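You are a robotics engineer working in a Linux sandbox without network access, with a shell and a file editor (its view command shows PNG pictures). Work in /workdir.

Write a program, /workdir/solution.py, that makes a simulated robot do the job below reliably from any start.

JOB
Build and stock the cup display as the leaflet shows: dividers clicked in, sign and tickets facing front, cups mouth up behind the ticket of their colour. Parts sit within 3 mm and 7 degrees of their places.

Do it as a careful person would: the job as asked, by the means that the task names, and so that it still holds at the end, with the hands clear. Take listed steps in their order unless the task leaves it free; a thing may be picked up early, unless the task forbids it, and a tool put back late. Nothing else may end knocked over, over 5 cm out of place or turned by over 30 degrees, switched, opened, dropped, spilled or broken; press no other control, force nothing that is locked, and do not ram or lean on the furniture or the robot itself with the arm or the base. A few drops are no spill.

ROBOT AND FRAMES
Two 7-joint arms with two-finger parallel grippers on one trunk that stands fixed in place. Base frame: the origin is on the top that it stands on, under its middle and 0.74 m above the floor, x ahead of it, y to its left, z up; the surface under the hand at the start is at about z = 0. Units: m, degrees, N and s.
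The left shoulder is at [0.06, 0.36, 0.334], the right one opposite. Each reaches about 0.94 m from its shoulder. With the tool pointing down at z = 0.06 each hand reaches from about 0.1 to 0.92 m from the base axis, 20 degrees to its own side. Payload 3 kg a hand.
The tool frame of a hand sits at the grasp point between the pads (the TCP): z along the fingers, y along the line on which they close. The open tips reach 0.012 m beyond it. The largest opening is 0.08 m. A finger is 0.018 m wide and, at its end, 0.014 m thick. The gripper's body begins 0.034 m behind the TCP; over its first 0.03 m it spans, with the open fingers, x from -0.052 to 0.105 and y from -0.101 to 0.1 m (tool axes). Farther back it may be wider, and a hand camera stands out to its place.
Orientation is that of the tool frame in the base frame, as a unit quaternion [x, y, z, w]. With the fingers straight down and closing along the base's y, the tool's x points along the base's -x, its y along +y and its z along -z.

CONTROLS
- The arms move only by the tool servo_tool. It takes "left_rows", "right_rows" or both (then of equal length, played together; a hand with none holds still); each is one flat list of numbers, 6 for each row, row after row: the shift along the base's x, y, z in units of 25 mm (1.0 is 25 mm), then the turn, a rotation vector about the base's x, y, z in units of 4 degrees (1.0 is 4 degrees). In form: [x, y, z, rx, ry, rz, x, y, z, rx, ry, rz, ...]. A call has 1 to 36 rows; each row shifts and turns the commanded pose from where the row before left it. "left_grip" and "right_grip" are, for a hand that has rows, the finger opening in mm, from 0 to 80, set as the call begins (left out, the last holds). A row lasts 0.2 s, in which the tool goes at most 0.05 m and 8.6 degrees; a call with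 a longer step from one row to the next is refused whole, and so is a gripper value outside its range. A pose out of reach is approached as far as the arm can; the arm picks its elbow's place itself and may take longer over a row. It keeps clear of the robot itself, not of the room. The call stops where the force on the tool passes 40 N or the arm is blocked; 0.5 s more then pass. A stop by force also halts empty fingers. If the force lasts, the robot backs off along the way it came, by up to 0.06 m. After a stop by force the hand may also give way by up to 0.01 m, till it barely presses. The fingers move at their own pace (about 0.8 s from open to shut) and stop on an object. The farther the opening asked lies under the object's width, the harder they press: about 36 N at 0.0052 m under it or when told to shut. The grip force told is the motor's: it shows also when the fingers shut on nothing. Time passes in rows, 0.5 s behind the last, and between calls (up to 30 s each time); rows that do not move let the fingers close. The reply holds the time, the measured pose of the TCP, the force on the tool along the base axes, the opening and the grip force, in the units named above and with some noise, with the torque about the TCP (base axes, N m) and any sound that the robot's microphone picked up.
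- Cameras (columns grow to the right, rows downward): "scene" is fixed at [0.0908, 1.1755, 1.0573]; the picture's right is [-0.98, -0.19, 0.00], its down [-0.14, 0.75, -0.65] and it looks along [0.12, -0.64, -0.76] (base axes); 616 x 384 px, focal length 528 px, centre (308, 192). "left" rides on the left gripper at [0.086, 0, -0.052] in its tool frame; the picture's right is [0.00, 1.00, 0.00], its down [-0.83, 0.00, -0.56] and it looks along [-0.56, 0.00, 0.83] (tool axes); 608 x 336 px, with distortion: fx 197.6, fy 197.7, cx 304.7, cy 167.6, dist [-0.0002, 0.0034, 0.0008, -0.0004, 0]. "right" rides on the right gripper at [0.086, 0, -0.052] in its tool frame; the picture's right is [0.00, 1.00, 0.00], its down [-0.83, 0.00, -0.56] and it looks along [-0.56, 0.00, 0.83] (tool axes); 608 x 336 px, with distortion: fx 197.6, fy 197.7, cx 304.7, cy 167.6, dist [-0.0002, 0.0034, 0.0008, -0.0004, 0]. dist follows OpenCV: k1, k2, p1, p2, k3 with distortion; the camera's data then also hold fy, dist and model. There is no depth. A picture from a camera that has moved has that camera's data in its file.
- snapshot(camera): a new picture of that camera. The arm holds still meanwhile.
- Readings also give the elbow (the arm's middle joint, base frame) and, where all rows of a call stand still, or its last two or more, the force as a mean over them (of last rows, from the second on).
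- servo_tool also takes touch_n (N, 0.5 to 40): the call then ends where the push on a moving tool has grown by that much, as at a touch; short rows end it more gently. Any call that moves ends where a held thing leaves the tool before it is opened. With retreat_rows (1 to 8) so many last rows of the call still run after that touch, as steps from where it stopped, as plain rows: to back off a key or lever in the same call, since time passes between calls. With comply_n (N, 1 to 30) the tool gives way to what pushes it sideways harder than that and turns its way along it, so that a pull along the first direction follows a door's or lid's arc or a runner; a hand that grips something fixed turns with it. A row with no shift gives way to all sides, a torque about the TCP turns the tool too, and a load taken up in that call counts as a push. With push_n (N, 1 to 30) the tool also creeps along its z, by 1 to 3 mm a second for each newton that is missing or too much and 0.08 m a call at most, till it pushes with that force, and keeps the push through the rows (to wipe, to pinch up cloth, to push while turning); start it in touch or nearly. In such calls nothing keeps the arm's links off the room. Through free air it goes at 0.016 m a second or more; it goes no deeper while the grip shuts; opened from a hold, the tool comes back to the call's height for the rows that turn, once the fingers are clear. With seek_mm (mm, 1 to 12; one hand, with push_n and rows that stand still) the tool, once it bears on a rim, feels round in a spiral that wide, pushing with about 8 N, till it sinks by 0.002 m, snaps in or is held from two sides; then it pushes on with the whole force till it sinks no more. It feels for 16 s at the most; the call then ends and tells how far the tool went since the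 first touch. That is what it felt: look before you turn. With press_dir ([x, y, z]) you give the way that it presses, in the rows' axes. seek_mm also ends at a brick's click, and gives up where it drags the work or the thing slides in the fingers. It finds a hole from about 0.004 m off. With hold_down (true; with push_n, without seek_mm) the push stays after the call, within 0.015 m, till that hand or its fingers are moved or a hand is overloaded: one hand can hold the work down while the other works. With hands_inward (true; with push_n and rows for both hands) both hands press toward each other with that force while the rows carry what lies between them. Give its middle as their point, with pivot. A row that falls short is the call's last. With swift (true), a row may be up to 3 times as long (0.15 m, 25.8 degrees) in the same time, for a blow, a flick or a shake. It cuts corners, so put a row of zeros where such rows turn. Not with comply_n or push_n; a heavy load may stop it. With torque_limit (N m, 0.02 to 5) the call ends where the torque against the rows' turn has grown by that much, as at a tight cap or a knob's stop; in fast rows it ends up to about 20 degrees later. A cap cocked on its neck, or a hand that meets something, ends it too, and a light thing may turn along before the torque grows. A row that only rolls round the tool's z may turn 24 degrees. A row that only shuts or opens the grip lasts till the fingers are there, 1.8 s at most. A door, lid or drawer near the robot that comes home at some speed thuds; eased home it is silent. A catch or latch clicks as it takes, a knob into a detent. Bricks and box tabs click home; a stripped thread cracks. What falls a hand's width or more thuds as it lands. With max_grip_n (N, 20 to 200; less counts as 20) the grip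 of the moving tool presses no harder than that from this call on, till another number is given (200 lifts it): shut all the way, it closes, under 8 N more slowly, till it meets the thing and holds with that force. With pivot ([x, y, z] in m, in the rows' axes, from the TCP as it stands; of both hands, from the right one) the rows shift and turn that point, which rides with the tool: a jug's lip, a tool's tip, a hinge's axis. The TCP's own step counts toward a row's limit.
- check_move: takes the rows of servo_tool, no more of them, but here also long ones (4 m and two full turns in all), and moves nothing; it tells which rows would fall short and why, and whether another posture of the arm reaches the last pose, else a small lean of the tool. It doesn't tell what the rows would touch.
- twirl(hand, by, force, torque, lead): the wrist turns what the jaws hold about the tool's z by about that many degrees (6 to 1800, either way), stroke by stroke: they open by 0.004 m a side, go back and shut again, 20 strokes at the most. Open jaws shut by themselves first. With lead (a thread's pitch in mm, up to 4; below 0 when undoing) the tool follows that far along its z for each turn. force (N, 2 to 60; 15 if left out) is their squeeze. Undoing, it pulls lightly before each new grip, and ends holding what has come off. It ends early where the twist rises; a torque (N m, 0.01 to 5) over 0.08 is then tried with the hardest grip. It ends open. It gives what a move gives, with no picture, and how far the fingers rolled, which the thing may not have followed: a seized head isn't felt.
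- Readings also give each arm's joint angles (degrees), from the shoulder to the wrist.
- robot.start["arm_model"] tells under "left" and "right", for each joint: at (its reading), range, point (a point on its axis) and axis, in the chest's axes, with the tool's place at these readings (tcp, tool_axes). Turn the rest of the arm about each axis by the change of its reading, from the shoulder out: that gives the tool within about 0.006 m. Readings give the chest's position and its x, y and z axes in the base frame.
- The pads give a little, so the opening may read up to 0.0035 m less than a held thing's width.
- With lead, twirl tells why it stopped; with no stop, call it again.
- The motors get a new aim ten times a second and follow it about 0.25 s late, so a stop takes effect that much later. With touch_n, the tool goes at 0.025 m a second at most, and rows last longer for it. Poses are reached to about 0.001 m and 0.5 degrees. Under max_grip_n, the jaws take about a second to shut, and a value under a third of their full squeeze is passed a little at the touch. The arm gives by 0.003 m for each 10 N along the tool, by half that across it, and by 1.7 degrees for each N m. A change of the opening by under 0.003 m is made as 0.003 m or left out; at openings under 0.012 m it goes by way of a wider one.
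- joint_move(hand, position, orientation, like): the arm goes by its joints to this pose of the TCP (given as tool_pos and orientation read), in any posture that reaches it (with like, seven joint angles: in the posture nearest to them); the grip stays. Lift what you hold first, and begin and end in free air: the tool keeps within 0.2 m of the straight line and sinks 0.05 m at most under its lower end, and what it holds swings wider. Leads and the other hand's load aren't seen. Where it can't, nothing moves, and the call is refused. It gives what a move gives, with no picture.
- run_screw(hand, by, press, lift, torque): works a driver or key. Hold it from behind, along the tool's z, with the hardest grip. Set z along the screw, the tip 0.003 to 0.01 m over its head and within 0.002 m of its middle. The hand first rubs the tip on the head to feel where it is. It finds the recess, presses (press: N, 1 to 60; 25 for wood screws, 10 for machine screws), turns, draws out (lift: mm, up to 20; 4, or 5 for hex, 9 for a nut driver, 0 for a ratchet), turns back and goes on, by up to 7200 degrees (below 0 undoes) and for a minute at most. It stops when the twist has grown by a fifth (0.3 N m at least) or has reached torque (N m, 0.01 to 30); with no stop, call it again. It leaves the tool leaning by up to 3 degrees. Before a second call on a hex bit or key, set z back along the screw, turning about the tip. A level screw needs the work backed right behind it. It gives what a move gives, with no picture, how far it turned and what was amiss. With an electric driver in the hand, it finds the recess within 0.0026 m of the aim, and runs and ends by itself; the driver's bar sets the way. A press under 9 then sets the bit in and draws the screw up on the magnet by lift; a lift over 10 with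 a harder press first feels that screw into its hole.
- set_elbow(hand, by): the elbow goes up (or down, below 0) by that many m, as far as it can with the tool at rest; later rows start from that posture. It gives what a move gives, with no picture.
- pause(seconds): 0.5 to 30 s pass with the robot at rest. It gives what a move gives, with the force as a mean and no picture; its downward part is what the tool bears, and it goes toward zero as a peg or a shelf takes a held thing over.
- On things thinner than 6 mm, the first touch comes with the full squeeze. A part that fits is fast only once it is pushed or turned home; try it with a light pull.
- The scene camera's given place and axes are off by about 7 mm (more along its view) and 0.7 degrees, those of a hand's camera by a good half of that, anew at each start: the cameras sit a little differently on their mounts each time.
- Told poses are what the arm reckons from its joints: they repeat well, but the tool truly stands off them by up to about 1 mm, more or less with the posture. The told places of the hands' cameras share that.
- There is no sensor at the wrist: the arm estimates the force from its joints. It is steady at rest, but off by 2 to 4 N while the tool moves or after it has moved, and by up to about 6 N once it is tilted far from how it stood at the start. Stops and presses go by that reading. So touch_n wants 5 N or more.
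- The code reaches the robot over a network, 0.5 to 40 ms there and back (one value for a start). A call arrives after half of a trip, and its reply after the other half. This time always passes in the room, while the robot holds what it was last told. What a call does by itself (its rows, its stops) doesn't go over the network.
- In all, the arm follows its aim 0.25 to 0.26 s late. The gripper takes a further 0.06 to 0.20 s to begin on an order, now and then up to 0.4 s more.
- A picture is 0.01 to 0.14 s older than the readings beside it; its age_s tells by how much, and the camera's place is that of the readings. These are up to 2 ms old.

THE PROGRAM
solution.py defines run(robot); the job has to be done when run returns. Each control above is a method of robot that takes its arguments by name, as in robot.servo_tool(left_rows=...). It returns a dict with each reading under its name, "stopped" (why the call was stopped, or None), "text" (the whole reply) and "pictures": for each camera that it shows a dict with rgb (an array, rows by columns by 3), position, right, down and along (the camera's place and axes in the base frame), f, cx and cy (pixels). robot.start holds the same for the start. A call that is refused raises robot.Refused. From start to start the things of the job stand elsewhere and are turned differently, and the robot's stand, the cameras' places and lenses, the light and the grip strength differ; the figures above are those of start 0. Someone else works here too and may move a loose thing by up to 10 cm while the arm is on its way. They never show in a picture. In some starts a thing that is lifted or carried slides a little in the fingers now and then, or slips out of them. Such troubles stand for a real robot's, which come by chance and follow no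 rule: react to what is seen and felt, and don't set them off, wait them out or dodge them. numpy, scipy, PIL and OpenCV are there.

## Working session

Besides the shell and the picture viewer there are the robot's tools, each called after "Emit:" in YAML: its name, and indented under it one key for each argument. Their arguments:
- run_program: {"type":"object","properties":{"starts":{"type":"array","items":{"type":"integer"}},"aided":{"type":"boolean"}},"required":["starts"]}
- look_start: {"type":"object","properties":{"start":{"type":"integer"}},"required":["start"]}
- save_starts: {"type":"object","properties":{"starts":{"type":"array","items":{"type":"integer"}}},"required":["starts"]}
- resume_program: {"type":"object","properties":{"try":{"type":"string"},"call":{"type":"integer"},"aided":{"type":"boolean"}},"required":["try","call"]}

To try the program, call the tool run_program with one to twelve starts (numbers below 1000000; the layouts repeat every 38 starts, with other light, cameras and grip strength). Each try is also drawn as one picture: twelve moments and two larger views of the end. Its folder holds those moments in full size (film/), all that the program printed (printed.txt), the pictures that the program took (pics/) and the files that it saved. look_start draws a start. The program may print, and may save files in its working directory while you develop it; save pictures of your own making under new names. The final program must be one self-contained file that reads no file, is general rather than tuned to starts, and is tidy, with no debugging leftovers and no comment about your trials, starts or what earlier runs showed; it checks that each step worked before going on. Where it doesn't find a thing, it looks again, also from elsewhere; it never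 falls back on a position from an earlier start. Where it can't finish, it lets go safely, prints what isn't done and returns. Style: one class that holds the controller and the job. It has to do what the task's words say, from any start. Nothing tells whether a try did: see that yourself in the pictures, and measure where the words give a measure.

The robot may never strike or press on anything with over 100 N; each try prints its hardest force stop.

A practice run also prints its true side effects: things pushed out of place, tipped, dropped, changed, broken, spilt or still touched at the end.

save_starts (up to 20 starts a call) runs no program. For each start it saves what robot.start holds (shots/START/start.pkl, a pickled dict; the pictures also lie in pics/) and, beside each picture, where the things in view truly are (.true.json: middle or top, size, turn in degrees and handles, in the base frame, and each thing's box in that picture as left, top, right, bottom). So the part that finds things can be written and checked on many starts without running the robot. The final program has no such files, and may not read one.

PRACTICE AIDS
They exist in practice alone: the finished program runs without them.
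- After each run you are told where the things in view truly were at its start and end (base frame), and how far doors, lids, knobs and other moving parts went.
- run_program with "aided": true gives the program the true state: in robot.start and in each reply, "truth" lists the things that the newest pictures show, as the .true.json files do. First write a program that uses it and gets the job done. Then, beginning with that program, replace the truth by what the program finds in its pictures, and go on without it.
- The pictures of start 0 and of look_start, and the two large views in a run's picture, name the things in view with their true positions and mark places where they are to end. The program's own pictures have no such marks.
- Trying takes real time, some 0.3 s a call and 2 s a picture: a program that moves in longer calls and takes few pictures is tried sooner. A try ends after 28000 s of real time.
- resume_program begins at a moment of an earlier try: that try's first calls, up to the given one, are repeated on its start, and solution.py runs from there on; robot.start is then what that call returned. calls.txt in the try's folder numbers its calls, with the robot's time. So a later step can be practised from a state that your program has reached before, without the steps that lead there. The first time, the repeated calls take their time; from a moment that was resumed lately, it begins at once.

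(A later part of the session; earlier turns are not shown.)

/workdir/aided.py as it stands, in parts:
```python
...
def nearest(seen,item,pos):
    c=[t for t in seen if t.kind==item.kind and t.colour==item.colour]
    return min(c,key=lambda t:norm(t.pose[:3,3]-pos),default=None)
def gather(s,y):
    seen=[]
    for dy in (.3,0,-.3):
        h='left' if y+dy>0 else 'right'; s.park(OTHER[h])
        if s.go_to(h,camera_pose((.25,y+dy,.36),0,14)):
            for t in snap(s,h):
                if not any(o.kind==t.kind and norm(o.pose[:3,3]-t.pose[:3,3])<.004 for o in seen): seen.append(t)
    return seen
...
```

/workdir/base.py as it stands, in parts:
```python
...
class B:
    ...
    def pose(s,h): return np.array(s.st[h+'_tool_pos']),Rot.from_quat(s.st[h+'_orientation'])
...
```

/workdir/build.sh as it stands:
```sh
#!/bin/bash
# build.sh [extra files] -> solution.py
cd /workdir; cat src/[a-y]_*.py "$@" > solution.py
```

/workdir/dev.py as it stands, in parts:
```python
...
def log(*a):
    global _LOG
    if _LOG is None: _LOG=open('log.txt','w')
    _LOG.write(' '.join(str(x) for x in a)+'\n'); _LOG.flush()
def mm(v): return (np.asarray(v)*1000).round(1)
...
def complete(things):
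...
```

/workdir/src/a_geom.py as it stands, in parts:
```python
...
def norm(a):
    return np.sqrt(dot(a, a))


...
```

```bash
cd /workdir && cat src/c_grasp.py src/d_motion.py
```

```text
# ---------------------------------------------------------------- grasps

def grasp(pose, width, spare, cost, sides=(1, -1), drop=0.0, release=8 * MM):
    """A tool pose in the part's frame. Either of `sides` may lead into a slot, to be let go `drop` above its seat."""
    return SimpleNamespace(pose=pose, width=width, opening=width + spare, release=width + release,
                           cost=cost, sides=sides, drop=drop)


def usable(kind, holds):
    """The grasps in which the gripper's body keeps off the part, cheapest first."""
    body = solids_of(thing(kind, np.eye(4)))
    return sorted((hold for hold in holds
                   if solid_gaps(apply(hold.pose, BODY_SPHERES[:, :3]), BODY_SPHERES[:, 3], body).min() > 4 * MM),
                  key=lambda hold: hold.cost)


@functools.cache
def grasps_from_above(kind):
    """Grasps of an upright part. Long parts are taken near one end, so that they do not pivot on their leading corner."""
    length, thickness, height = SIZE[kind]
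    found = []
    if kind == "cup":
        for lean, heading in itertools.product((0, 15, -15, 30, -30), range(15, 360, 30)):
            pose = turn("z", heading) @ shift(z=height / 2 + abs(lean) / 15 * MM) @ turn("y", lean) @ DOWN
            found.append(grasp(pose, length, 14 * MM, abs(lean) / 30))
        return usable(kind, found)
    depths = {"divider": (9, 2), "stop": (7,), "ticket": (5,), "sign": (15,)}[kind]
    offsets = {"divider": (25, 15, 40), "sign": (70, 55)}.get(kind, (0, 12))
    for lean, offset, side, depth, spare, flip in itertools.product(
            (0, 12, -12, 24, -24, 36, -36), offsets, (1, -1), depths, (16, 9), (0, 180)):
        if offset or side > 0:
            pose = shift(side * offset * MM, 0, height / 2 - depth * MM) @ turn("y", lean) @ turn("z", flip)
            cost = abs(lean) / 40 + 0.6 * offsets.index(offset) + 0.8 * (depth < depths[0]) + 0.5 * (spare < 16)
            found.append(grasp(pose @ DOWN, thickness, spare * MM, cost, (side,) if offsets[0] else (1, -1)))
    if kind in ("stop", "ticket"):
        for lean, offset, above, spare, flip in itertools.product(
                (0, 10, -10, 15, -15, 20, -20, 25, -25, 30, -30, 35, -35), (0, 4, -4), (-1, 2.5), (12, 2), (90, -90)):
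            pose = shift(0, offset * MM, height / 2 + above * MM) @ turn("x", lean) @ turn("z", flip)
            cost = 0.4 + abs(lean) / 40 + abs(offset) / 8 + 0.5 * (above > 0) + 0.2 * (spare < 12)
            found.append(grasp(pose @ DOWN, length, spare * MM, cost, drop=6 * MM, release=3 * MM))
    return usable(kind, found)


def grasps_when_fallen(item):
    """Grasps of a part that lies on its side, away from its top so that the other hand can take it there."""
    length, _, height = SIZE[item.kind]
    ground = inverse(item.pose) @ planar(*item.pose[:2, 3], yaw_of(item.pose), item.pose[2, 3] - 4 * MM)
    found = []
    if item.kind == "divider":
        for offset, side, lean, spare, flip in itertools.product((45, 55, 30), (1, -1), (10, 20, 0, 30), (14, 7), (0, 180)):
            tips = 12.5 * MM * np.cos(np.radians(lean)) + 9 * MM * np.sin(np.radians(lean))
            pose = ground @ shift(side * offset * MM, 0, tips) @ turn("y", side * lean) @ turn("z", flip) @ DOWN
            found.append(grasp(pose, height, spare * MM, abs(lean - 10) / 40 + abs(offset - 45) / 30 + (spare < 14)))
    return usable(item.kind, found)


def alike(kind, pose):
    """The poses in which a part looks the same."""
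    turns = {"cup": range(0, 360, 30), "divider": (0, 180), "stop": (0, 180)}.get(kind, (0,))
    return [pose @ turn("z", angle) for angle in turns]


def upright(item):
    return item.pose[2, 2] > 0.9


def hands_apart(first, second):
    """Whether one hand can come to its grasp and the other can leave its own without their touching."""
    def swept(hold, opening, backs):
        spheres = hand_spheres(opening)
        return (np.vstack([apply(hold.pose @ shift(z=-back), spheres[:, :3]) for back in backs]),
                np.tile(spheres[:, 3], len(backs)))

    backs = (0, 0.015, 0.035)
    return min(sphere_gaps(*swept(first, first.width, (0,)), *swept(second, second.opening, backs)),
               sphere_gaps(*swept(first, first.opening, backs), *swept(second, second.width, (0,)))) > 5 * MM


def meeting_poses(giver, first, second):
    """Poses of a part in the air at which both tools point down and toward each other."""
    giving, taking = first.pose[:3, 2], second.pose[:3, 2]
    toward = (0, -1 if giver == "left" else 1, 0)
    facing = Rotation.align_vectors([toward, (0, 0, -1)], [unit(giving - taking), unit(giving + taking + 1e-3)])[0]
    for swing, heading in itertools.product((20, -10, 50), (0, 30, -30)):
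        yield planar(0.38, 0, heading, 0.36) @ turn("y", -swing) @ frame(rotation=facing.as_matrix())

class CupDisplay:
    """The controller and the job."""

    def __init__(self, robot):
        self.robot = robot
        self.now = robot.start
        self.aim = {hand: self.tool(hand) for hand in HANDS}
        self.load = dict.fromkeys(HANDS)
        self.things, self.places, self.heard = [], [], []
        self.fixtures = [TABLE, *WALLS]
        self.random = np.random.default_rng(0)

    # ------------------------------------------------------------ readings

    def tool(self, hand):
        return frame(self.now[f"{hand}_tool_pos"], Rotation.from_quat(self.now[f"{hand}_orientation"]).as_matrix())

    def joints(self, hand):
        return np.radians(READING_SIGN * np.array(self.now[f"{hand}_joint angles"]) + READING_ZERO)

    def opening(self, hand):
        return self.now[f"{hand}_width"]

    # ------------------------------------------------------------ short straight moves

    def servo(self, hand, *poses, pace=0.03, rest=0, opening=None, **options):
        """Leads the tool through the poses at `pace` metres a row. False if it was stopped on the way."""
        rows, last = [], self.aim[hand]
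        for pose in poses:
            move, spin = step_between(last, pose)
            count = int(np.ceil(max(norm(move) / pace, norm(spin) / min(8, 400 * pace), 1)))
            rows += [np.r_[move / 0.025, spin / 4] / count] * count
            last = pose
        rows += [np.zeros(6)] * rest
        if opening is not None:
            options[f"{hand}_grip"] = float(np.clip(opening / MM, 0, 80))
        for first in range(0, len(rows), 36):
            options[f"{hand}_rows"] = np.concatenate(rows[first:first + 36]).tolist()
            self.now = self.robot.servo_tool(**options)
            self.heard += [line for line in self.now["text"].splitlines() if line.startswith("heard")]
            if self.now["stopped"] or "out of reach" in self.now["text"]:
                self.aim[hand] = self.tool(hand)
                return False
        self.aim[hand] = self.tool(hand) if "push_n" in options else last
        return True

    def set_opening(self, hand, opening, **options):
        self.servo(hand, rest=1, opening=opening, **options)
        for _ in range(4):
            before = self.opening(hand)
            if opening > 0 and abs(before - opening) < 1.5 * MM:
                return
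            self.servo(hand, rest=1)
            if abs(self.opening(hand) - before) < 0.3 * MM:
                return

    # ------------------------------------------------------------ keeping clear

    def solids(self, without=()):
        held = [load.item for load in self.load.values() if load]
        standing = [item for item in self.things if not any(item is other for other in (*without, *held))]
        return self.fixtures + [row for item in standing for row in solids_of(item)]

    def on_tool(self, hand):
        load = self.load[hand]
        spheres = hand_spheres(self.opening(hand))
        return np.vstack([spheres, part_spheres(load.item.kind, load.pose)]) if load else spheres

    def slack(self, hand, joints, on_tool, solids, margin, other_joints=None):
        """How much more room each posture has than it needs."""
        centres, radii = arm_spheres(hand, joints, on_tool)
        other = OTHER[hand]
        others, other_radii = arm_spheres(
            other, self.joints(other) if other_joints is None else other_joints, self.on_tool(other))
        low, high = centres.min((0, 1)) - 0.16, centres.max((0, 1)) + 0.16
        near = ((others[0] > low) & (others[0] < high)).all(1)
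        shoulder, forearm, riding = slice(0, 10), slice(22, 28), slice(len(LINK_SPHERES), None)
        margins = np.r_[np.full(len(LINK_SPHERES), ARM_MARGIN), np.full(len(on_tool), margin)]
        free, sizes = centres[:, 10:], radii[10:]
        return np.min([
            (solid_gaps(free, sizes, solids) - margins[10:]).min(1),
            solid_gaps(free, sizes, ROBOT_SOLIDS).min(1),
            sphere_gaps(centres, radii, others[0, near], other_radii[near]) - ARM_MARGIN,
            sphere_gaps(centres[:, 22:], radii[22:], centres[:, shoulder], radii[shoulder]) - ARM_MARGIN,
            sphere_gaps(centres[:, riding], radii[riding], centres[:, forearm], radii[forearm]) - ARM_MARGIN], 0)

    def posture_for(self, hand, poses, on_tool, solids, margin, other_joints=None):
        """The easiest posture at the last pose from which the tool can go straight along the poses."""
        joints = postures(hand, poses[0])
        joints = joints[(limit_gap(joints) > 0.05) & (joints[:, 3] < -0.7)]
        cost = (0.25 * joints[:, 2] ** 2 + 0.15 * joints[:, 4] ** 2 + 2 * np.exp(-limit_gap(joints) / 0.15)
                + 0.15 * np.abs(joints - self.joints(hand)) @ JOINT_LEVER)
        order = np.argsort(cost)
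        for batch in (order[:8:2], order[8::max(1, len(order) // 24)]):
            kept, price = joints[batch], cost[batch]
            for index, pose in enumerate(poses):
                if len(kept) and index:
                    kept, arrived = follow(hand, kept, pose)
                    good = arrived & (limit_gap(kept) > 0.04) & (kept[:, 3] < -0.65)
                    kept, price = kept[good], price[good]
                if len(kept):
                    slack = self.slack(hand, kept, on_tool, solids, margin, other_joints)
                    kept, price = kept[slack > 0], (price + 0.3 * np.exp(-np.abs(slack) / 0.005))[slack > 0]
            if len(kept):
                return SimpleNamespace(joints=kept[price.argmin()], cost=price.min())
        return None

    # ------------------------------------------------------------ long moves

    def route(self, hand, goal):
        """Postures that lead to the goal through free air."""
        start, on_tool, solids = self.joints(hand), self.on_tool(hand), self.solids() + [LOW_THINGS]
        ends = np.array([start, goal])
        tight = np.minimum(self.slack(hand, ends, on_tool, solids, TRAVEL_MARGIN), 0) - 2 * MM

        def length(a, b):
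            return np.abs(a - b) @ JOINT_LEVER

        def roomy(joints):
            needed = np.minimum((tight + 0.05 * length(joints[:, None], ends)).min(1), 0)
            return self.slack(hand, joints, on_tool, solids, TRAVEL_MARGIN) >= needed

        def advance(origin, target):
            """The last free posture on the straight way to the target."""
            way = np.linspace(origin, target, int(length(origin, target) / 0.03) + 2)
            for first in range(1, len(way), 16):
                free = roomy(way[first:first + 16])
                if not free.all():
                    return way[max(first + free.argmin() - 2, 0)]
            return target

        def grow(tree, target):
            """Extends a tree of ways toward the target and returns the new way."""
            nearest = tree[length(np.array([way[-1] for way in tree]), target).argmin()]
            end = advance(nearest[-1], target)
            if length(end, nearest[-1]) < 1e-6:
                return nearest
            middle = (nearest[-1] + end) / 2
            tree += [nearest + [middle], nearest + [middle, end]]
            return tree[-1]

        def straightened(way):
            last = next(k for k in range(len(way) - 1, 0, -1) if k == 1 or advance(way[0], way[k]) is way[k])
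            return [way[last]] + (straightened(way[last:]) if last < len(way) - 1 else [])

        trees = [[start]], [[goal]]
        for attempt in range(500):
            side = attempt % 2
            if attempt == 0:
                target = start
            elif attempt < 7:
                rise = shift(0.02 * ((attempt - 1) // 2), 0, 0.07 * ((attempt + 1) // 2))
                target = follow(hand, ends[side], rise @ tool_pose(hand, ends[side]), 6)[0][0]
            else:
                blend = self.random.dirichlet((0.5, 0.5, 0.5)) @ [start, goal, RAISED]
                target = blend + self.random.normal(0, min(0.2 + attempt / 150, 0.9), 7)
            way = grow(trees[side], np.clip(target, JOINT_LOW + 0.04, JOINT_HIGH - 0.04) if attempt else start)
            back = grow(trees[1 - side], way[-1])
            if length(way[-1], back[-1]) < 1e-6:
                whole = way + back[-2::-1]
                return straightened(whole[::-1] if side else whole)
        raise RuntimeError(f"no free way for the {hand} arm")

    def joint_step(self, hand, goal):
        """One straight move in the joints, cut in two where it would swing wide or is refused."""
        start, pose = self.joints(hand), tool_pose(hand, goal)
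        way = link_frames(hand, np.linspace(start, goal, 13))[1][:, -1]
        if (norm(way - np.linspace(way[0], way[-1], 13)).max() < 0.12
                and way[:, 2].min() > min(way[0, 2], way[-1, 2]) - 0.03):
            try:
                self.now = self.robot.joint_move(
                    hand=hand, position=pose[:3, 3].tolist(),
                    orientation=Rotation.from_matrix(pose[:3, :3]).as_quat().tolist(),
                    like=((np.degrees(goal) - READING_ZERO) * READING_SIGN).tolist())
            except self.robot.Refused:
                if np.abs(goal - start).max() < 0.15:
                    raise RuntimeError(f"the {hand} arm refused a move") from None
            else:
                self.aim[hand] = pose
                if self.now["stopped"] or norm(self.tool(hand)[:3, 3] - pose[:3, 3]) > 4 * MM:
                    self.aim[hand] = self.tool(hand)
                    raise RuntimeError(f"the {hand} arm was stopped on its way")
                return
        self.joint_step(hand, (start + goal) / 2)
        self.joint_step(hand, goal)

    def travel(self, hand, goal):
        if np.abs(goal - self.joints(hand)).max() > 0.02:
            for joints in self.route(hand, goal):
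                self.joint_step(hand, joints)

    def park(self, hand):
        if np.abs(RAISED - self.joints(hand)).max() > 0.1:
            self.travel(hand, RAISED)

    def go_to(self, hand, pose):
        """Takes the tool to a pose in free air. False if no posture reaches it."""
        found = self.posture_for(hand, [pose], self.on_tool(hand), self.solids() + [LOW_THINGS], TRAVEL_MARGIN)
        if found:
            self.travel(hand, found.joints)
        return bool(found)
```

```bash
cd /workdir && cat src/e_handle.py src/f_insert.py src/g_job.py
```

```text
    # ------------------------------------------------------------ choosing a grasp

    def approach(self, hand, item, stages, clearance):
        """The posture above the last of some low tool poses, each with its opening, from which the hand reaches all."""
        key = (hand, id(item), *((np.round(tool, 4) + 0.0).tobytes() for tool, _ in stages), stages[0][1])
            if id(item) not in self.known:
                self.known[id(item)] = np.array(self.solids(without=[item]))
            self.known[key] = self.search_approach(hand, stages, self.known[id(item)], LIFT[item.kind], clearance)

    def search_approach(self, hand, stages, solids, lift, clearance):
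        gap = FAR
        for tool, opening in stages:
            spheres = hand_spheres(opening)
            centres = np.array([apply(shift(z=up) @ tool, spheres[:, :3]) for up in (0, 0.008, 0.02)])
            gap = min(gap, solid_gaps(centres, spheres[:, 3], solids).min() - clearance)
            if gap < 0 or solid_gaps(centres, spheres[:, 3], ROBOT_SOLIDS).min() < 0:
                return None
        poses = [tool for tool, _ in stages]
        poses += [shift(z=share * lift) @ poses[-1] for share in (0.5, 1)]
        found = self.posture_for(hand, poses, BODY_SPHERES, solids, -0.01, RAISED)
        if found:
            found.cost += np.exp(-gap / (2 * MM))
        return found

    def way_to_take(self, hand, item, hold):
        clearance = min(1 * MM, (hold.opening - hold.width) / 2 - 1.5 * MM) if upright(item) else -0.5 * MM
        return self.approach(hand, item, [(item.pose @ hold.pose, hold.opening)], clearance)

    def way_to_leave(self, hand, item, hold, place):
        """The cheapest way to leave the part at the place: its end pose, its leading side and the posture above."""
        ways = []
        for end, side in itertools.product(alike(item.kind, place.pose), hold.sides if place.slotted else (0,)):
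            stages = [(shift(z=hold.drop * abs(side)) @ end @ hold.pose, hold.release)]
            if side:
                entry = pitched(item.kind, side, 0, 0, 4 * MM, ENTRY_PITCH[item.kind])
                stages.append((end @ entry @ hold.pose, hold.width))
            way = self.approach(hand, item, stages, -0.5 * MM if hold.drop else 0.5 * MM)
            if way:
                ways.append(SimpleNamespace(hand=hand, hold=hold, end=end, side=side, joints=way.joints, cost=way.cost))
        return min(ways, key=lambda way: way.cost, default=None)

    def plan_transfer(self, item, place, bound=np.inf):
        """The cheapest way in which one hand takes an upright part and leaves it at the place."""
        best = None
        for hold, hand in itertools.product(grasps_from_above(item.kind) if upright(item) else (), HANDS):
            if hold.cost + 1.0 > bound:
                break
            leave = self.way_to_leave(hand, item, hold, place)
            take = leave and hold.cost + leave.cost < bound and self.way_to_take(hand, item, hold)
            if take and hold.cost + take.cost + leave.cost < bound:
                bound = hold.cost + take.cost + leave.cost
                best = SimpleNamespace(item=item, place=place, hand=hand, hold=hold, joints=take.joints,
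                                       meeting=None, leave=leave, cost=bound)
        return best

    def plan_meeting(self, giver, first, second):
        """Where in the air, and in which postures, one hand can pass a part to the other."""
        taker, solids = OTHER[giver], self.solids() + [LOW_THINGS]
        back, wrist = shift(z=-BACK_OFF), np.array([(0, 0, -0.12, 0.01)])
        for pose in meeting_poses(giver, first, second):
            give = self.posture_for(giver, [pose @ first.pose @ back, pose @ first.pose],
                                    hand_spheres(first.opening), solids, TRAVEL_MARGIN, RAISED)
            take = give and self.posture_for(taker, [pose @ second.pose, pose @ second.pose @ back],
                                             wrist, solids, TRAVEL_MARGIN, give.joints)
            if take and give.cost + take.cost < 2.5:
                return SimpleNamespace(give=give.joints, take=take.joints)
        return None

    def plan_handover(self, item, place, bound=np.inf):
        """A way in which one hand picks up a fallen part and the other takes it over by its top."""
        if upright(item):
            return None
        takes = [(hand, hold, self.way_to_take(hand, item, hold))
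                 for hold, hand in itertools.product(grasps_when_fallen(item), HANDS)]
        takes = sorted((take for take in takes if take[2]), key=lambda take: take[1].cost + take[2].cost)
        for hand, first, take in takes:
            cost = first.cost + take.cost
            for second in grasps_from_above(item.kind) if cost < bound else ():
                leave = hands_apart(first, second) and self.way_to_leave(OTHER[hand], item, second, place)
                meeting = leave and self.plan_meeting(hand, first, second)
                if meeting:
                    return SimpleNamespace(item=item, place=place, hand=hand, hold=first, joints=take.joints,
                                           meeting=meeting, leave=leave, cost=cost)
        return None

    def resting_spots(self, item):
        """Clear spots in and around the tray on which a part can stand for a while."""
        spots = [(x, y, SEAT) for y in LANES.values() for x in (-0.03, 0.03)]
        spots += [(x, y, 0) for x, y in ((0.15, -0.08), (0.15, 0), (0, -0.18), (0, 0.18), (0.08, 0.2), (0, 0.25))]
        others = self.solids(without=[item])[1:]
        for (x, y, z), yaw in itertools.product(spots, (0, 90, 180, 270)):
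            pose = self.tray.pose @ planar(x, y, yaw, z + SIZE[item.kind][2] / 2)
            spheres = part_spheres(item.kind, shift(z=0.02) @ pose)
            if solid_gaps(spheres[:, :3], spheres[:, 3], others).min() > 10 * MM:
                yield SimpleNamespace(pose=pose, slotted=False)

    def plan_regrasp(self, item, place, bound=np.inf):
        """A way to stand a part on a spot from which it can be taken anew and brought to its place."""
        best, pose = None, item.pose
        for spot in self.resting_spots(item) if upright(item) else ():
            item.pose = spot.pose
            second = self.plan_transfer(item, place, bound - 1.0)
            item.pose = pose
            first = second and self.plan_transfer(item, spot, bound - second.cost)
            if first:
                best, bound = first, first.cost + second.cost - 0.3
                best.cost += second.cost
        return best

    def ways_to_take(self, item):
        for hold, hand in itertools.product(grasps_from_above(item.kind), HANDS):
            way = self.way_to_take(hand, item, hold)
            if way and way.cost < 3:
                yield SimpleNamespace(item=item, hand=hand, hold=hold, joints=way.joints)

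    def move_stand(self, stand, pose):
        """Notes that a rack or holder now stands elsewhere, with the parts in it."""
        for item in self.things:
            if item.stand is stand:
                item.pose = pose @ inverse(stand.pose) @ item.pose
        stand.pose, self.known = pose, {}

    def plan_drag(self, rack):
        """If a card is out of reach, a way to draw the rack a little by another, so that all are within reach."""
        cards = [item for item in self.things if item.stand is rack]
        self.known, here = {}, rack.pose
        reachable = [card for card in cards if next(self.ways_to_take(card), None)]
        if len(reachable) in (0, len(cards)):
            return None
        handles = [way for card in reachable for way in itertools.islice(self.ways_to_take(card), 4)]
        others, plan = self.solids(without=[rack, *cards])[1:], None
        for distance, angle in itertools.product((0.025, 0.04), (0, 40, -40, 75, -75, 110)):
            step = apply(turn("z", angle), (distance, 0, 0)) + rack.home[:3, 3] - here[:3, 3]
            spheres = part_spheres("rack", frame(step) @ here)
            if not plan and solid_gaps(spheres[:, :3], spheres[:, 3], others).min() > 3 * MM:
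                self.move_stand(rack, frame(step) @ here)
                if all(next(self.ways_to_take(card), None) for card in cards):
                    plan = next((way for way in handles if self.way_to_take(way.hand, way.item, way.hold)), None)
                if plan:
                    plan.step = step
                self.move_stand(rack, here)
        return plan

    def plan_next(self, kind):
        """The plan for the next part of a kind. The middle lane's card never goes in last, for want of room."""
        places = [place for place in self.places if place.kind == kind and not place.item]
        if kind in ("stop", "ticket") and len(places) == 2:
            places = [place for place in places if place.lane == 0] or places
        if kind == "divider":
            places = places[:1]
        loose = [item for item in self.things if item.kind == kind and not item.place]
        self.known = {}
        for planner, good_enough in ((self.plan_transfer, 2), (self.plan_handover, 2), (self.plan_regrasp, 6)):
            best = None
            if planner == self.plan_regrasp:
                middle = np.mean([item.pose[:3, 3] for item in loose] or [np.zeros(3)], 0)
                loose.sort(key=lambda item: norm(item.pose[:3, 3] - middle))
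            for place, item in itertools.product(places, loose):
                if item.colour == place.colour and not (best and best.cost < good_enough):
                    best = planner(item, place, best.cost if best else np.inf) or best
            if best:
                return best
        raise RuntimeError(f"no way to bring a {kind} to its place")

    # ------------------------------------------------------------ taking and leaving

    def grip(self, hand, item, hold):
        """Shuts the fingers on a part. False if they end at another width than its own."""
        self.set_opening(hand, 0, max_grip_n=20 if item.kind == "cup" else 200)
        self.load[hand] = SimpleNamespace(item=item, hold=hold, pose=inverse(hold.pose))
        if not self.holds(hand):
            self.load[hand] = None
            self.set_opening(hand, hold.opening)
        return bool(self.load[hand])

    def holds(self, hand):
        width = self.load[hand].hold.width
        return max(width - 12 * MM, width / 2) < self.opening(hand) < width + 2.5 * MM

    def check_load(self, hand):
        if not self.holds(hand):
            item, self.load[hand] = self.load[hand].item, None
            raise RuntimeError(f"a {item.kind} slipped out of the {hand} hand")

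    def rise(self, hand, height):
        self.servo(hand, shift(z=min(height, 0.02)) @ self.aim[hand], pace=5 * MM)
        if height > 0.02:
            self.servo(hand, shift(z=height - 0.02) @ self.aim[hand])

    def reach_down(self, hand, tool, hold):
        """Lowers the open hand round a part. Where the fingers have little room, they feel for the gap."""
        narrow = hold.opening - hold.width < 4 * MM
        for aside in np.array([0, 1.2, -1.2, 2.4, -2.4, 0.6, -0.6, 1.8, -1.8, 3.3, -3.3] if narrow else [0]) * MM:
            goal = tool @ shift(y=aside)
            if not self.servo(hand, shift(z=0.02 if narrow else 0.035) @ goal, touch_n=12):
                return False
            self.servo(hand, goal, touch_n=5 if narrow else 8, pace=3 * MM)
            if norm(self.tool(hand)[:3, 3] - goal[:3, 3]) < 2.5 * MM:
                return True
            if not self.now["stopped"]:
                return False
            self.rise(hand, 4 * MM)
        return False

    def take_hold(self, plan):
        hand, item, hold = plan.hand, plan.item, plan.hold
        self.park(OTHER[hand])
        self.set_opening(hand, hold.opening)
        self.travel(hand, plan.joints)
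        self.look_again(hand, item)
        if not (self.reach_down(hand, item.pose @ hold.pose, hold) and self.grip(hand, item, hold)):
            self.rise(hand, LIFT[item.kind])
            raise RuntimeError(f"the {hand} hand missed a {item.kind}")

    def pick(self, plan):
        self.take_hold(plan)
        self.rise(plan.hand, LIFT[plan.item.kind])
        self.check_load(plan.hand)

    def drag(self, plan):
        hand, rack = plan.hand, plan.item.stand
        self.take_hold(plan)
        start = self.tool(hand)[:3, 3]
        self.servo(hand, frame(plan.step) @ self.aim[hand], touch_n=12, pace=4 * MM)
        self.move_stand(rack, frame((self.tool(hand)[:3, 3] - start) * (1, 1, 0)) @ rack.pose)
        self.set_opening(hand, plan.hold.release)
        self.load[hand] = None
        self.rise(hand, LIFT[plan.item.kind])

    def hand_over(self, plan):
        giver, taker, second = plan.hand, plan.leave.hand, plan.leave.hold
        self.travel(giver, plan.meeting.give)
        self.check_load(giver)
        self.set_opening(taker, second.opening)
        self.travel(taker, plan.meeting.take)
        tool = self.tool(giver) @ self.load[giver].pose @ second.pose
        taken = self.servo(taker, tool, touch_n=8, pace=5 * MM) and self.grip(taker, plan.item, second)
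        leaving = giver if taken else taker
        if taken:
            self.set_opening(giver, plan.hold.opening)
            self.load[giver] = None
        self.servo(leaving, self.aim[leaving] @ shift(z=-BACK_OFF), pace=0.01)
        self.park(leaving)
        if not taken:
            raise RuntimeError(f"the {taker} hand missed the {plan.item.kind} in the other hand")

    def insert(self, hand, end, side):
        """Sets one lower corner into the slot, slides it to the slot's end, levels the part and lowers it."""
        load = self.load[hand]
        kind, pitch = load.item.kind, ENTRY_PITCH[load.item.kind]

        def lead(*offsets, **options):
            return self.servo(hand, end @ pitched(kind, side, *offsets) @ inverse(load.pose), **options)

        def felt():
            return slot_offsets(kind, side, inverse(end) @ self.tool(hand) @ load.pose)

        self.heard.clear()
        if not lead(-ENTRY_INSET, 0, -20 * MM, pitch, touch_n=12):
            raise RuntimeError(f"the {kind} met something above its slot")
        if not lead(-ENTRY_INSET, 0, 4 * MM, pitch, touch_n=5, pace=1.5 * MM):
            rim = felt()[2]
            self.servo(hand, rest=10, push_n=8, seek_mm=4, press_dir=[0, 0, -1])
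            if felt()[2] < rim + 2 * MM:
                raise RuntimeError(f"the {kind} did not find its slot")
        along, across, sink = felt()
        sink = min(sink - 0.5 * MM, 4 * MM)
        lead(along, across, sink, pitch, pace=2 * MM)
        lead(6 * MM, across, sink, pitch, touch_n=5, pace=1 * MM)
        along, across, _ = felt()
        lead(along + 0.2 * MM, across, sink, 0, pace=2 * MM)
        bottom = SLOT_DEPTH - load.hold.drop if load.hold.drop else SLOT_DEPTH + 6 * MM
        lead(along - 0.2 * MM, across, bottom, 0, touch_n=8, pace=1.5 * MM)
        if kind == "divider":
            seat = felt()[2]
            for depth in np.arange(6, 13, 2) * MM:
                if not self.heard:
                    lead(along - 0.2 * MM, across, seat + depth, 0, pace=2 * MM, rest=1)
            lead(along - 0.2 * MM, across, felt()[2], 0, pace=2 * MM)

    def set_down(self, hand, end):
        tool = end @ inverse(self.load[hand].pose)
        if not self.servo(hand, shift(z=0.02) @ tool, touch_n=8, pace=0.01):
            raise RuntimeError("the part met something above its place")
        self.servo(hand, shift(z=-0.7 * MM) @ tool, touch_n=5, pace=2 * MM, rest=1)

    def put(self, plan):
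        leave, item = plan.leave, plan.item
        hand = leave.hand
        self.travel(hand, leave.joints)
        self.check_load(hand)
        self.check_hold(hand)
        if leave.side:
            self.insert(hand, leave.end, leave.side)
        else:
            self.set_down(hand, leave.end)
        self.check_load(hand)
        self.set_opening(hand, leave.hold.release)
        self.load[hand], item.pose, item.stand = None, leave.end, None
        self.rise(hand, LIFT[item.kind])
        self.check_placed(hand, item)
        if any(plan.place is place for place in self.places):
            plan.place.item, item.place = item, plan.place

    def carry_out(self, plan):
        self.pick(plan)
        if plan.meeting:
            self.hand_over(plan)
        self.put(plan)

    # ------------------------------------------------------------ the job

    def do_step(self, kind):
        setbacks = 0
        while any(place.kind == kind and not place.item for place in self.places):
            try:
                drag = kind in ("stop", "ticket") and self.plan_drag(self.rack)
                if drag:
                    self.drag(drag)
                self.carry_out(self.plan_next(kind))
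            except RuntimeError as setback:
                print(f"Trying again: {setback}.")
                setbacks += 1
                if setbacks > 3:
                    raise
                self.recover()

    def run(self):
        self.survey()
        for kind in SIZE_ORDER:
            self.do_step(kind)
        for hand in HANDS:
            self.park(hand)
```

```bash
cd /workdir && cat dev.py aided.py plantest.py mock.py vis.py
```

```text
# ======== development only
import time as _time, pickle as _pickle, traceback as _tb
np.set_printoptions(suppress=True,linewidth=200)
_LOG=None
def log(*a):
    global _LOG
    if _LOG is None: _LOG=open('log.txt','w')
    _LOG.write(' '.join(str(x) for x in a)+'\n'); _LOG.flush()
def mm(v): return (np.asarray(v)*1000).round(1)
def extra(s): return [l[:90] for l in s.now['text'].split('\n') if not l.startswith(('left_','right_','time_s','chest','left joints','right joints','stop'))]
def show(s,h,tag=''):
    d,r=step_between(s.aim[h],s.tool(h))
    log(tag,h[0],mm(s.tool(h)[:3,3]),'e',mm(d),r.round(1),'F',np.round(s.now[h+'_ft_force']).astype(int),'w',mm(s.opening(h)),(s.now['stopped'] or '')[:110],extra(s) or '')
def truth_of(reply):
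    T=reply.get('truth',[]); return T['things'] if isinstance(T,dict) else T
def truth_things(T):
    out=[]
    for t in T:
        n=t['name'];c=t['centre'];col=next((k for k in LANES if k in n),None); it=None
        if 'divider' in n: it=thing('divider',planar(c[0],c[1],t['yaw']+90,c[2])@turn('x',t['tilt']*(t['tilt']>45)))
        elif 'front stop' in n: it=thing('stop',planar(c[0],c[1],t['yaw']+180,c[2]))
        elif 'price ticket' in n: it=thing('ticket',planar(c[0],c[1],t['yaw']+180,c[2]),col)
        elif n=='header sign': it=thing('sign',planar(c[0],c[1],t['yaw']+180,c[2]))
        elif n.startswith('small') and n.endswith('cup'): it=thing('cup',planar(c[0],c[1],0,c[2]),col)
        if it: it.raw=(t['yaw'],t['tilt']); out.append(it)
    return out
def hdesc(h):
    z=h.pose[:3,2]
    return f"w{h.width*1000:.0f} lean{np.degrees(np.arccos(-z[2])):.0f} at{mm(h.pose[:3,3]).astype(int).tolist()} op{h.opening*1000:.0f}".replace(', ',',')
def desc(p):
    if not p: return None
    return f"{p.item.kind} {p.item.colour or ''} {mm(p.item.pose[:2,3])} {p.hand[0]} {hdesc(p.hold)}"+(f" -> {hdesc(p.leave.hold)}" if p.meeting else '')+f" to {mm(p.leave.end[:2,3])} side{p.leave.side} c{p.cost:.1f}"
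def camera_pose(position,azimuth,lean):
    return frame(position)@turn('z',azimuth)@turn('y',34-lean)@DOWN@shift(*-CAMERA[:3,3])
def trace():
    "log every low servo call"
    old=CupDisplay.servo
    def servo(s,hand,*poses,**k):
        r=old(s,hand,*poses,**k); c=getattr(s,'ctx',None)
        if c:
            end,side=c; L=s.load[hand]; P=inverse(end)@s.tool(hand)@L.pose
            log('   ',mm(slot_offsets(L.item.kind,side,P)),'rot',Rotation.from_matrix(P[:3,:3]).as_rotvec(degrees=True).round(1),'F',(end[:3,:3].T@s.now[hand+'_ft_force']).round().astype(int),'w',mm(s.opening(hand)),'seek' if 'seek_mm' in k else '',(s.now['stopped'] or '')[29:60],[e for e in extra(s) if 'heard' in e] or '')
        elif s.now['stopped'] or extra(s): show(s,hand,'  !')
        return r
    CupDisplay.servo=servo
    ins=CupDisplay.insert
    def insert(s,hand,end,side):
        s.ctx=(end,side)
        try: return ins(s,hand,end,side)
        finally: s.ctx=None
    CupDisplay.insert=insert
    co=CupDisplay.carry_out
    def carry_out(s,p):
        log(f"[{s.now['time_s']:.0f}s {_time.time()-T0:.0f}r]",desc(p)); return co(s,p)
    CupDisplay.carry_out=carry_out
T0=_time.time()
def complete(things):
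    "fill in the rack, the holder and cards missing from the truth"
    t=next((t for t in things if t.kind=='ticket'),None)
    if t is None: return things
    R=t.pose@shift(-{'green':1,'red':0,'yellow':-1}[t.colour]*.068,-.024); R[2,3]=0
    new=[thing('ticket',R@shift(k*.068,.024,.023),c) for c,k in (('green',1),('red',0),('yellow',-1))]+[thing('stop',R@shift(k*.068,-.024,.03)) for k in (1,0,-1)]
    keep=[]
    for t in things+new:
        if not any(o.kind==t.kind and norm(o.pose[:3,3]-t.pose[:3,3])<.006 for o in keep): keep.append(t)
    keep.append(thing('rack',R))
    for t in keep:
        if t.kind in('stop','ticket') and np.abs(apply(inverse(R),t.pose[:3,3])[:2]).tolist()<[.08,.03] and abs(apply(inverse(R),t.pose[:3,3])[1])<.03: t.stand=keep[-1]
    for t in things:
        if t.kind=='sign': H=t.pose.copy(); H[2,3]=0; keep.append(thing('holder',H)); break
    return keep
def snap(s,h):
    r=s.robot.snapshot(camera=h); return truth_things(truth_of(r))
def nearest(seen,item,pos):
    c=[t for t in seen if t.kind==item.kind and t.colour==item.colour]
    return min(c,key=lambda t:norm(t.pose[:3,3]-pos),default=None)
def gather(s,y):
    seen=[]
    for dy in (.3,0,-.3):
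        h='left' if y+dy>0 else 'right'; s.park(OTHER[h])
        if s.go_to(h,camera_pose((.25,y+dy,.36),0,14)):
            for t in snap(s,h):
                if not any(o.kind==t.kind and norm(o.pose[:3,3]-t.pose[:3,3])<.004 for o in seen): seen.append(t)
    return seen
def survey(s):
    things=truth_things(truth_of(s.robot.start))
    c=sorted((t for t in things if t.kind=='cup' and t.colour=='green'),key=lambda t:t.pose[0,3])[0]
    y=.33+round((c.pose[1,3]-.148)/.05)*.05; s.y=y
    s.tray=thing('tray',planar(.302,y,0)); s.places=places_in(s.tray.pose); s.things=things+[s.tray]
    s.fixtures+=[solid(shift(.615,y+.1,.133)@turn('y',35.6)@shift(.05),(.06,.22,.17))]
    s.park('left'); s.park('right'); s.things=gather(s,y)+[s.tray]; log('tray',y,'things',len(s.things))
def look_again(s,h,item):
    t=nearest(snap(s,h),item,item.pose[:3,3])
    if not t: log('  not in truth'); return
    d=t.pose[:3,3]-item.pose[:3,3]
    if norm(d)>.004: log('  MOVED',mm(d),t.raw); raise RuntimeError('moved')
    item.pose[:3,3]=t.pose[:3,3]
def check_hold(s,h):
    L=s.load[h]; P=s.tool(h)@L.pose; t=nearest(snap(s,h),L.item,P[:3,3])
    if t:
        d=P[:3,:3].T@(t.pose[:3,3]-P[:3,3]); log('  held',mm(d),t.raw,'tilt %.0f'%np.degrees(np.arccos(P[2,2])),'w',mm(s.opening(h)),'SLID' if norm(d)>.002 else '')
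def check_placed(s,h,item):
    t=nearest(snap(s,h),item,item.pose[:3,3])
    if t:
        d=t.pose[:3,3]-item.pose[:3,3]; log('  placed',mm(d),t.raw,'BAD' if norm(d)>.0025 else '')
def recover(s):
    log('  RECOVER',_tb.format_exc().splitlines()[-1])
    for h in HANDS:
        s.rise(h,.06)
        if s.load[h]: raise SystemExit
    seen=gather(s,s.y); done=[t for t in s.things if t.place]
    s.things=done+[s.tray]+[t for t in seen if not any(o.kind==t.kind and norm(o.pose[:3,3]-t.pose[:3,3])<.006 for o in done)]
    for t in s.things:
        if not t.place and t.kind!='tray' and (t.raw[1]>5): log('   fallen',t.kind,mm(t.pose[:3,3]),t.raw)
for f in (survey,look_again,check_hold,check_placed,recover): setattr(CupDisplay,f.__name__,f)
trace()
def run(robot):
    s=CupDisplay(robot); s.survey()
    for kind in SIZE_ORDER:
        try: s.do_step(kind)
        except RuntimeError as e: log('GIVE UP',kind,e)
        except SystemExit: return
    log('end',s.now['time_s'],round(_time.time()-T0))
import sys,json,time; sys.path.insert(0,'/workdir')
from solution import *
import solution as S, mock
def load_truth(k):
    T={}
    for c in ['scene','left','right']:
        for t in json.load(open(f'/workdir/shots/{k}/pics/000_{c}.true.json'))['things']: T[(t['name'],tuple(t['centre']))]=t
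    return list(T.values())
def tray_y(things):
    c=sorted((t for t in things if t.kind=='cup' and t.colour=='green'),key=lambda t:t.pose[0,3])[0]
    return .33+round((c.pose[1,3]-.148)/.05)*.05
verbose='-v' in sys.argv
for k in [int(a) for a in sys.argv[1:] if a.isdigit()]:
    m=mock.Mock(S,k); s=CupDisplay(m); s.things=complete(truth_things(load_truth(k))); y=tray_y(s.things)
    s.tray=thing('tray',planar(.302,y,0)); s.things.append(s.tray); s.places=places_in(s.tray.pose); s.park('left'); s.park('right'); t0=time.time()
    s.fixtures+=[solid(shift(.615,y+.1,.133)@turn('y',35.6)@shift(.05),(.06,.22,.17))]
    out=[]
    only=[a for a in sys.argv if a in SIZE]
    for kind in SIZE_ORDER:
        o=[]
        if only and kind not in only: s.things=[t for t in s.things if t.kind!=kind or SIZE_ORDER.index(kind)>SIZE_ORDER.index(only[0])]
        while (not only or kind in only) and any(t.kind==kind and not t.place for t in s.things):
            rack=[t for t in s.things if t.kind=='rack'][0]; d=kind in('stop','ticket') and s.plan_drag(rack)
            if d: o.append(f'DRAG{mm(d.step[:2])}'); s.move_stand(rack,frame(d.step)@rack.pose)
            try: p=s.plan_next(kind)
            except RuntimeError as e:
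                o.append('FAIL'); s.things=[t for t in s.things if t.kind!=kind or t.place]; break
            if verbose: print(desc(p),round(time.time()-t0))
            p.item.pose=p.leave.end; p.item.stand=None
            if any(p.place is q for q in s.places): p.place.item=p.item; p.item.place=p.place; o.append(('H' if p.meeting else '')+('e' if p.leave.hold.drop else '')+'%.1f'%p.cost)
            else: o.append('stand')
        for q in s.places:
            if q.kind==kind and not q.item and not (only and SIZE_ORDER.index(kind)>SIZE_ORDER.index(only[0])): q.item=thing(kind,q.pose,q.colour); q.item.place=q; s.things.append(q.item)
        out.append(kind[0]+':'+','.join(o))
    print(k,'y%.2f'%y,' '.join(out),'t',round(time.time()-t0),flush=True)
import pickle, numpy as np
from scipy.spatial.transform import Rotation
class Mock:
    class Refused(Exception): pass
    def __init__(s,S,start):
        s.S=S; s.start=pickle.load(open(f'/workdir/shots/{start}/start.pkl','rb')); s.st=dict(s.start); s.calls=0; s.jm=0
        s.q={h:np.radians(S.READING_SIGN*np.array(s.st[h+'_joint angles'])+S.READING_ZERO) for h in S.HANDS}
    def out(s,stopped=None):
        S=s.S; s.st=dict(s.st); s.calls+=1
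        for h in S.HANDS:
            T=S.tool_pose(h,s.q[h]); s.st[h+'_tool_pos']=T[:3,3]; s.st[h+'_orientation']=Rotation.from_matrix(T[:3,:3]).as_quat()
            s.st[h+'_joint angles']=(np.degrees(s.q[h])-S.READING_ZERO)*S.READING_SIGN
        s.st['stopped']=stopped; s.st['text']=''; return s.st
    def joint_move(s,hand,position,orientation,like):
        s.jm+=1; s.q[hand]=np.radians(s.S.READING_SIGN*np.array(like)+s.S.READING_ZERO); return s.out()
    def servo_tool(s,**k):
        S=s.S
        for h in S.HANDS:
            if h+'_grip' in k: s.st[h+'_width']=k[h+'_grip']/1000
            for r in np.reshape(k.get(h+'_rows',[]),(-1,6)):
                T=S.tool_pose(h,s.q[h]); T[:3,3]+=r[:3]*.025; T[:3,:3]=Rotation.from_rotvec(r[3:]*4,degrees=True).as_matrix()@T[:3,:3]
                s.q[h]=S.follow(h,s.q[h],T,1)[0][0]
        return s.out()
    def snapshot(s,camera): return s.out()
import numpy as np, cv2, json, pickle
from PIL import Image
def load(path):
    d=json.load(open(path[:-4]+'.json'))
    for k in ('position','right','down','along'): d[k]=np.array(d[k])
    d['rgb']=np.array(Image.open(path).convert('RGB'))
    return d
def proj(c,P):
    P=np.asarray(P,float)-c['position']
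    x,y,z=P@c['right'],P@c['down'],P@c['along']
    z=np.where(z>1e-3,z,np.nan)
    x=x/z;y=y/z
    if 'dist' in c:
        k1,k2,p1,p2,k3=c['dist'];r=x*x+y*y;s=1+r*(k1+r*(k2+r*k3))
        x,y=x*s+2*p1*x*y+p2*(r+2*x*x),y*s+p1*(r+2*y*y)+2*p2*x*y
    return np.stack([c['cx']+c['f']*x,c['cy']+c.get('fy',c['f'])*y],-1)
def rect(c,o,u,v,nu,nv,off=0.0):
    g=np.array(o)+np.arange(nu)[None,:,None]*np.array(u)+np.arange(nv)[:,None,None]*np.array(v)
    m=np.nan_to_num(proj(c,g)+off,nan=-10).astype(np.float32)
    return cv2.remap(c['rgb'],m[...,0],m[...,1],cv2.INTER_CUBIC)
def shift(s):
    T=json.load(open(f'/workdir/shots/{s}/pics/000_scene.true.json'))['things']
    y=max(t['centre'][1] for t in T if t['name']=='small green cup' and t['centre'][0]<0.4)
    return round((y-0.148)/0.1)*0.1
```

```bash
cd /workdir && python3 - <<'E'
import re
s=open('aided.py').read()
s=s.replace("s.things=gather(s,y)+[s.tray]; log('tray',y,'things',len(s.things))",
"""s.things=complete(gather(s,y))+[s.tray]; s.rack=next(t for t in s.things if t.kind=='rack'); log('tray',y,'things',len(s.things))
    n=sum(t.kind=='divider' for t in s.things); log('dividers',n)
    if n<4: s.places=[p for k,p in enumerate(s.places) if not (p.kind=='divider' and k>=n)]""")
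s=s.replace("""    s.things=done+[s.tray]+[t for t in seen if not any(o.kind==t.kind and norm(o.pose[:3,3]-t.pose[:3,3])<.006 for o in done)]
    for t in s.things:
        if not t.place and t.kind!='tray' and (t.raw[1]>5): log('   fallen',t.kind,mm(t.pose[:3,3]),t.raw)""",
"""    for t in seen:
        if t.raw[1]>5: log('   fallen',t.kind,mm(t.pose[:3,3]),t.raw)
        o=nearest(s.things,t,t.pose[:3,3])
        if o and not o.place and norm(o.pose[:3,3]-t.pose[:3,3])<.12:
            if norm(o.pose[:3,3]-t.pose[:3,3])>.002: log('   moved',t.kind,mm(t.pose[:3,3]-o.pose[:3,3]))
            o.pose=t.pose""")
open('aided.py','w').write(s)
E
./build.sh dev.py aided.py; python3 -c "import solution"
```

```text
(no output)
```

Emit:
run_program:
  starts: [6]
  aided: true

```text
start 6: the program ran to its end; ended at 627 s after 405 calls; force stops 0; side effects: cups red broken; picture: runs/026_start6/film.png
truly, at the start (base frame, m): front stop middle [0.232, -0.264, 0.03], turned -92.0 degrees; red price ticket middle [0.182, -0.331, 0.023], turned -92.0 degrees; small red cup middle [0.35, -0.34, 0.03], turned -90.0 degrees; small red cup middle [0.445, -0.442, 0.03], turned -120.0 degrees; front stop middle [0.23, -0.332, 0.03], turned -92.0 degrees; yellow price ticket middle [0.179, -0.399, 0.023], turned -92.0 degrees; small yellow cup middle [0.335, -0.477, 0.03], turned -81.0 degrees; small yellow cup middle [0.462, -0.24, 0.03], turned -69.0 degrees; front stop middle [0.227, -0.4, 0.03], turned -92.0 degrees; green price ticket middle [0.184, -0.263, 0.023], turned -92.0 degrees; small green cup middle [0.327, -0.249, 0.03], turned -41.0 degrees; small green cup middle [0.445, -0.332, 0.03], turned -64.0 degrees; header sign middle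 [0.462, 0.217, 0.08], turned -101.0 degrees; lane divider middle [0.284, 0.085, 0.023], turned -92.0 degrees; lane divider middle [0.307, 0.152, 0.004], turned 97.0 degrees; lane divider middle [0.301, 0.214, 0.023], turned -96.0 degrees
truly, at the end (base frame, m): front stop middle [0.227, 0.0, 0.031], turned -90.0 degrees; red price ticket middle [0.205, 0.0, 0.024], turned -90.0 degrees; small red cup middle [0.35, -0.342, 0.03], turned -169.0 degrees; small red cup middle [0.445, -0.442, 0.03], turned -120.0 degrees; front stop middle [0.227, -0.07, 0.031], turned 90.0 degrees; yellow price ticket middle [0.205, -0.07, 0.024], turned -90.0 degrees; small yellow cup middle [0.335, -0.477, 0.03], turned -81.0 degrees; small yellow cup middle [0.462, -0.24, 0.03], turned -69.0 degrees; front stop middle [0.227, -0.14, 0.031], turned -90.0 degrees; green price ticket middle [0.205, -0.14, 0.024], turned -90.0 degrees; small green cup middle [0.327, -0.249, 0.03], turned -41.0 degrees; small green cup middle [0.445, -0.332, 0.03], turned -64.0 degrees; header sign middle [0.382, -0.069, 0.081], turned -90.0 degrees; lane divider middle [0.303, -0.175, 0.029], turned -90.0 degrees; lane divider middle [0.303, -0.035, 0.029], turned 90.0 degrees; lane divider middle [0.303, -0.105, 0.029], turned -90.0 degrees
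Trying again: the left hand missed a stop.
Trying again: the left hand missed a cup.
solution.py:1010: RuntimeWarning: invalid value encountered in arccos
  return f"w{h.width*1000:.0f} lean{np.degrees(np.arccos(-z[2])):.0f} at{mm(h.pose[:3,3]).astype(int).tolist()} op{h.opening*1000:.0f}".replace(', ',',')
Trying again: the left hand missed a cup.
Trying again: the left hand missed a cup.
Trying again: the left hand missed a cup.
```

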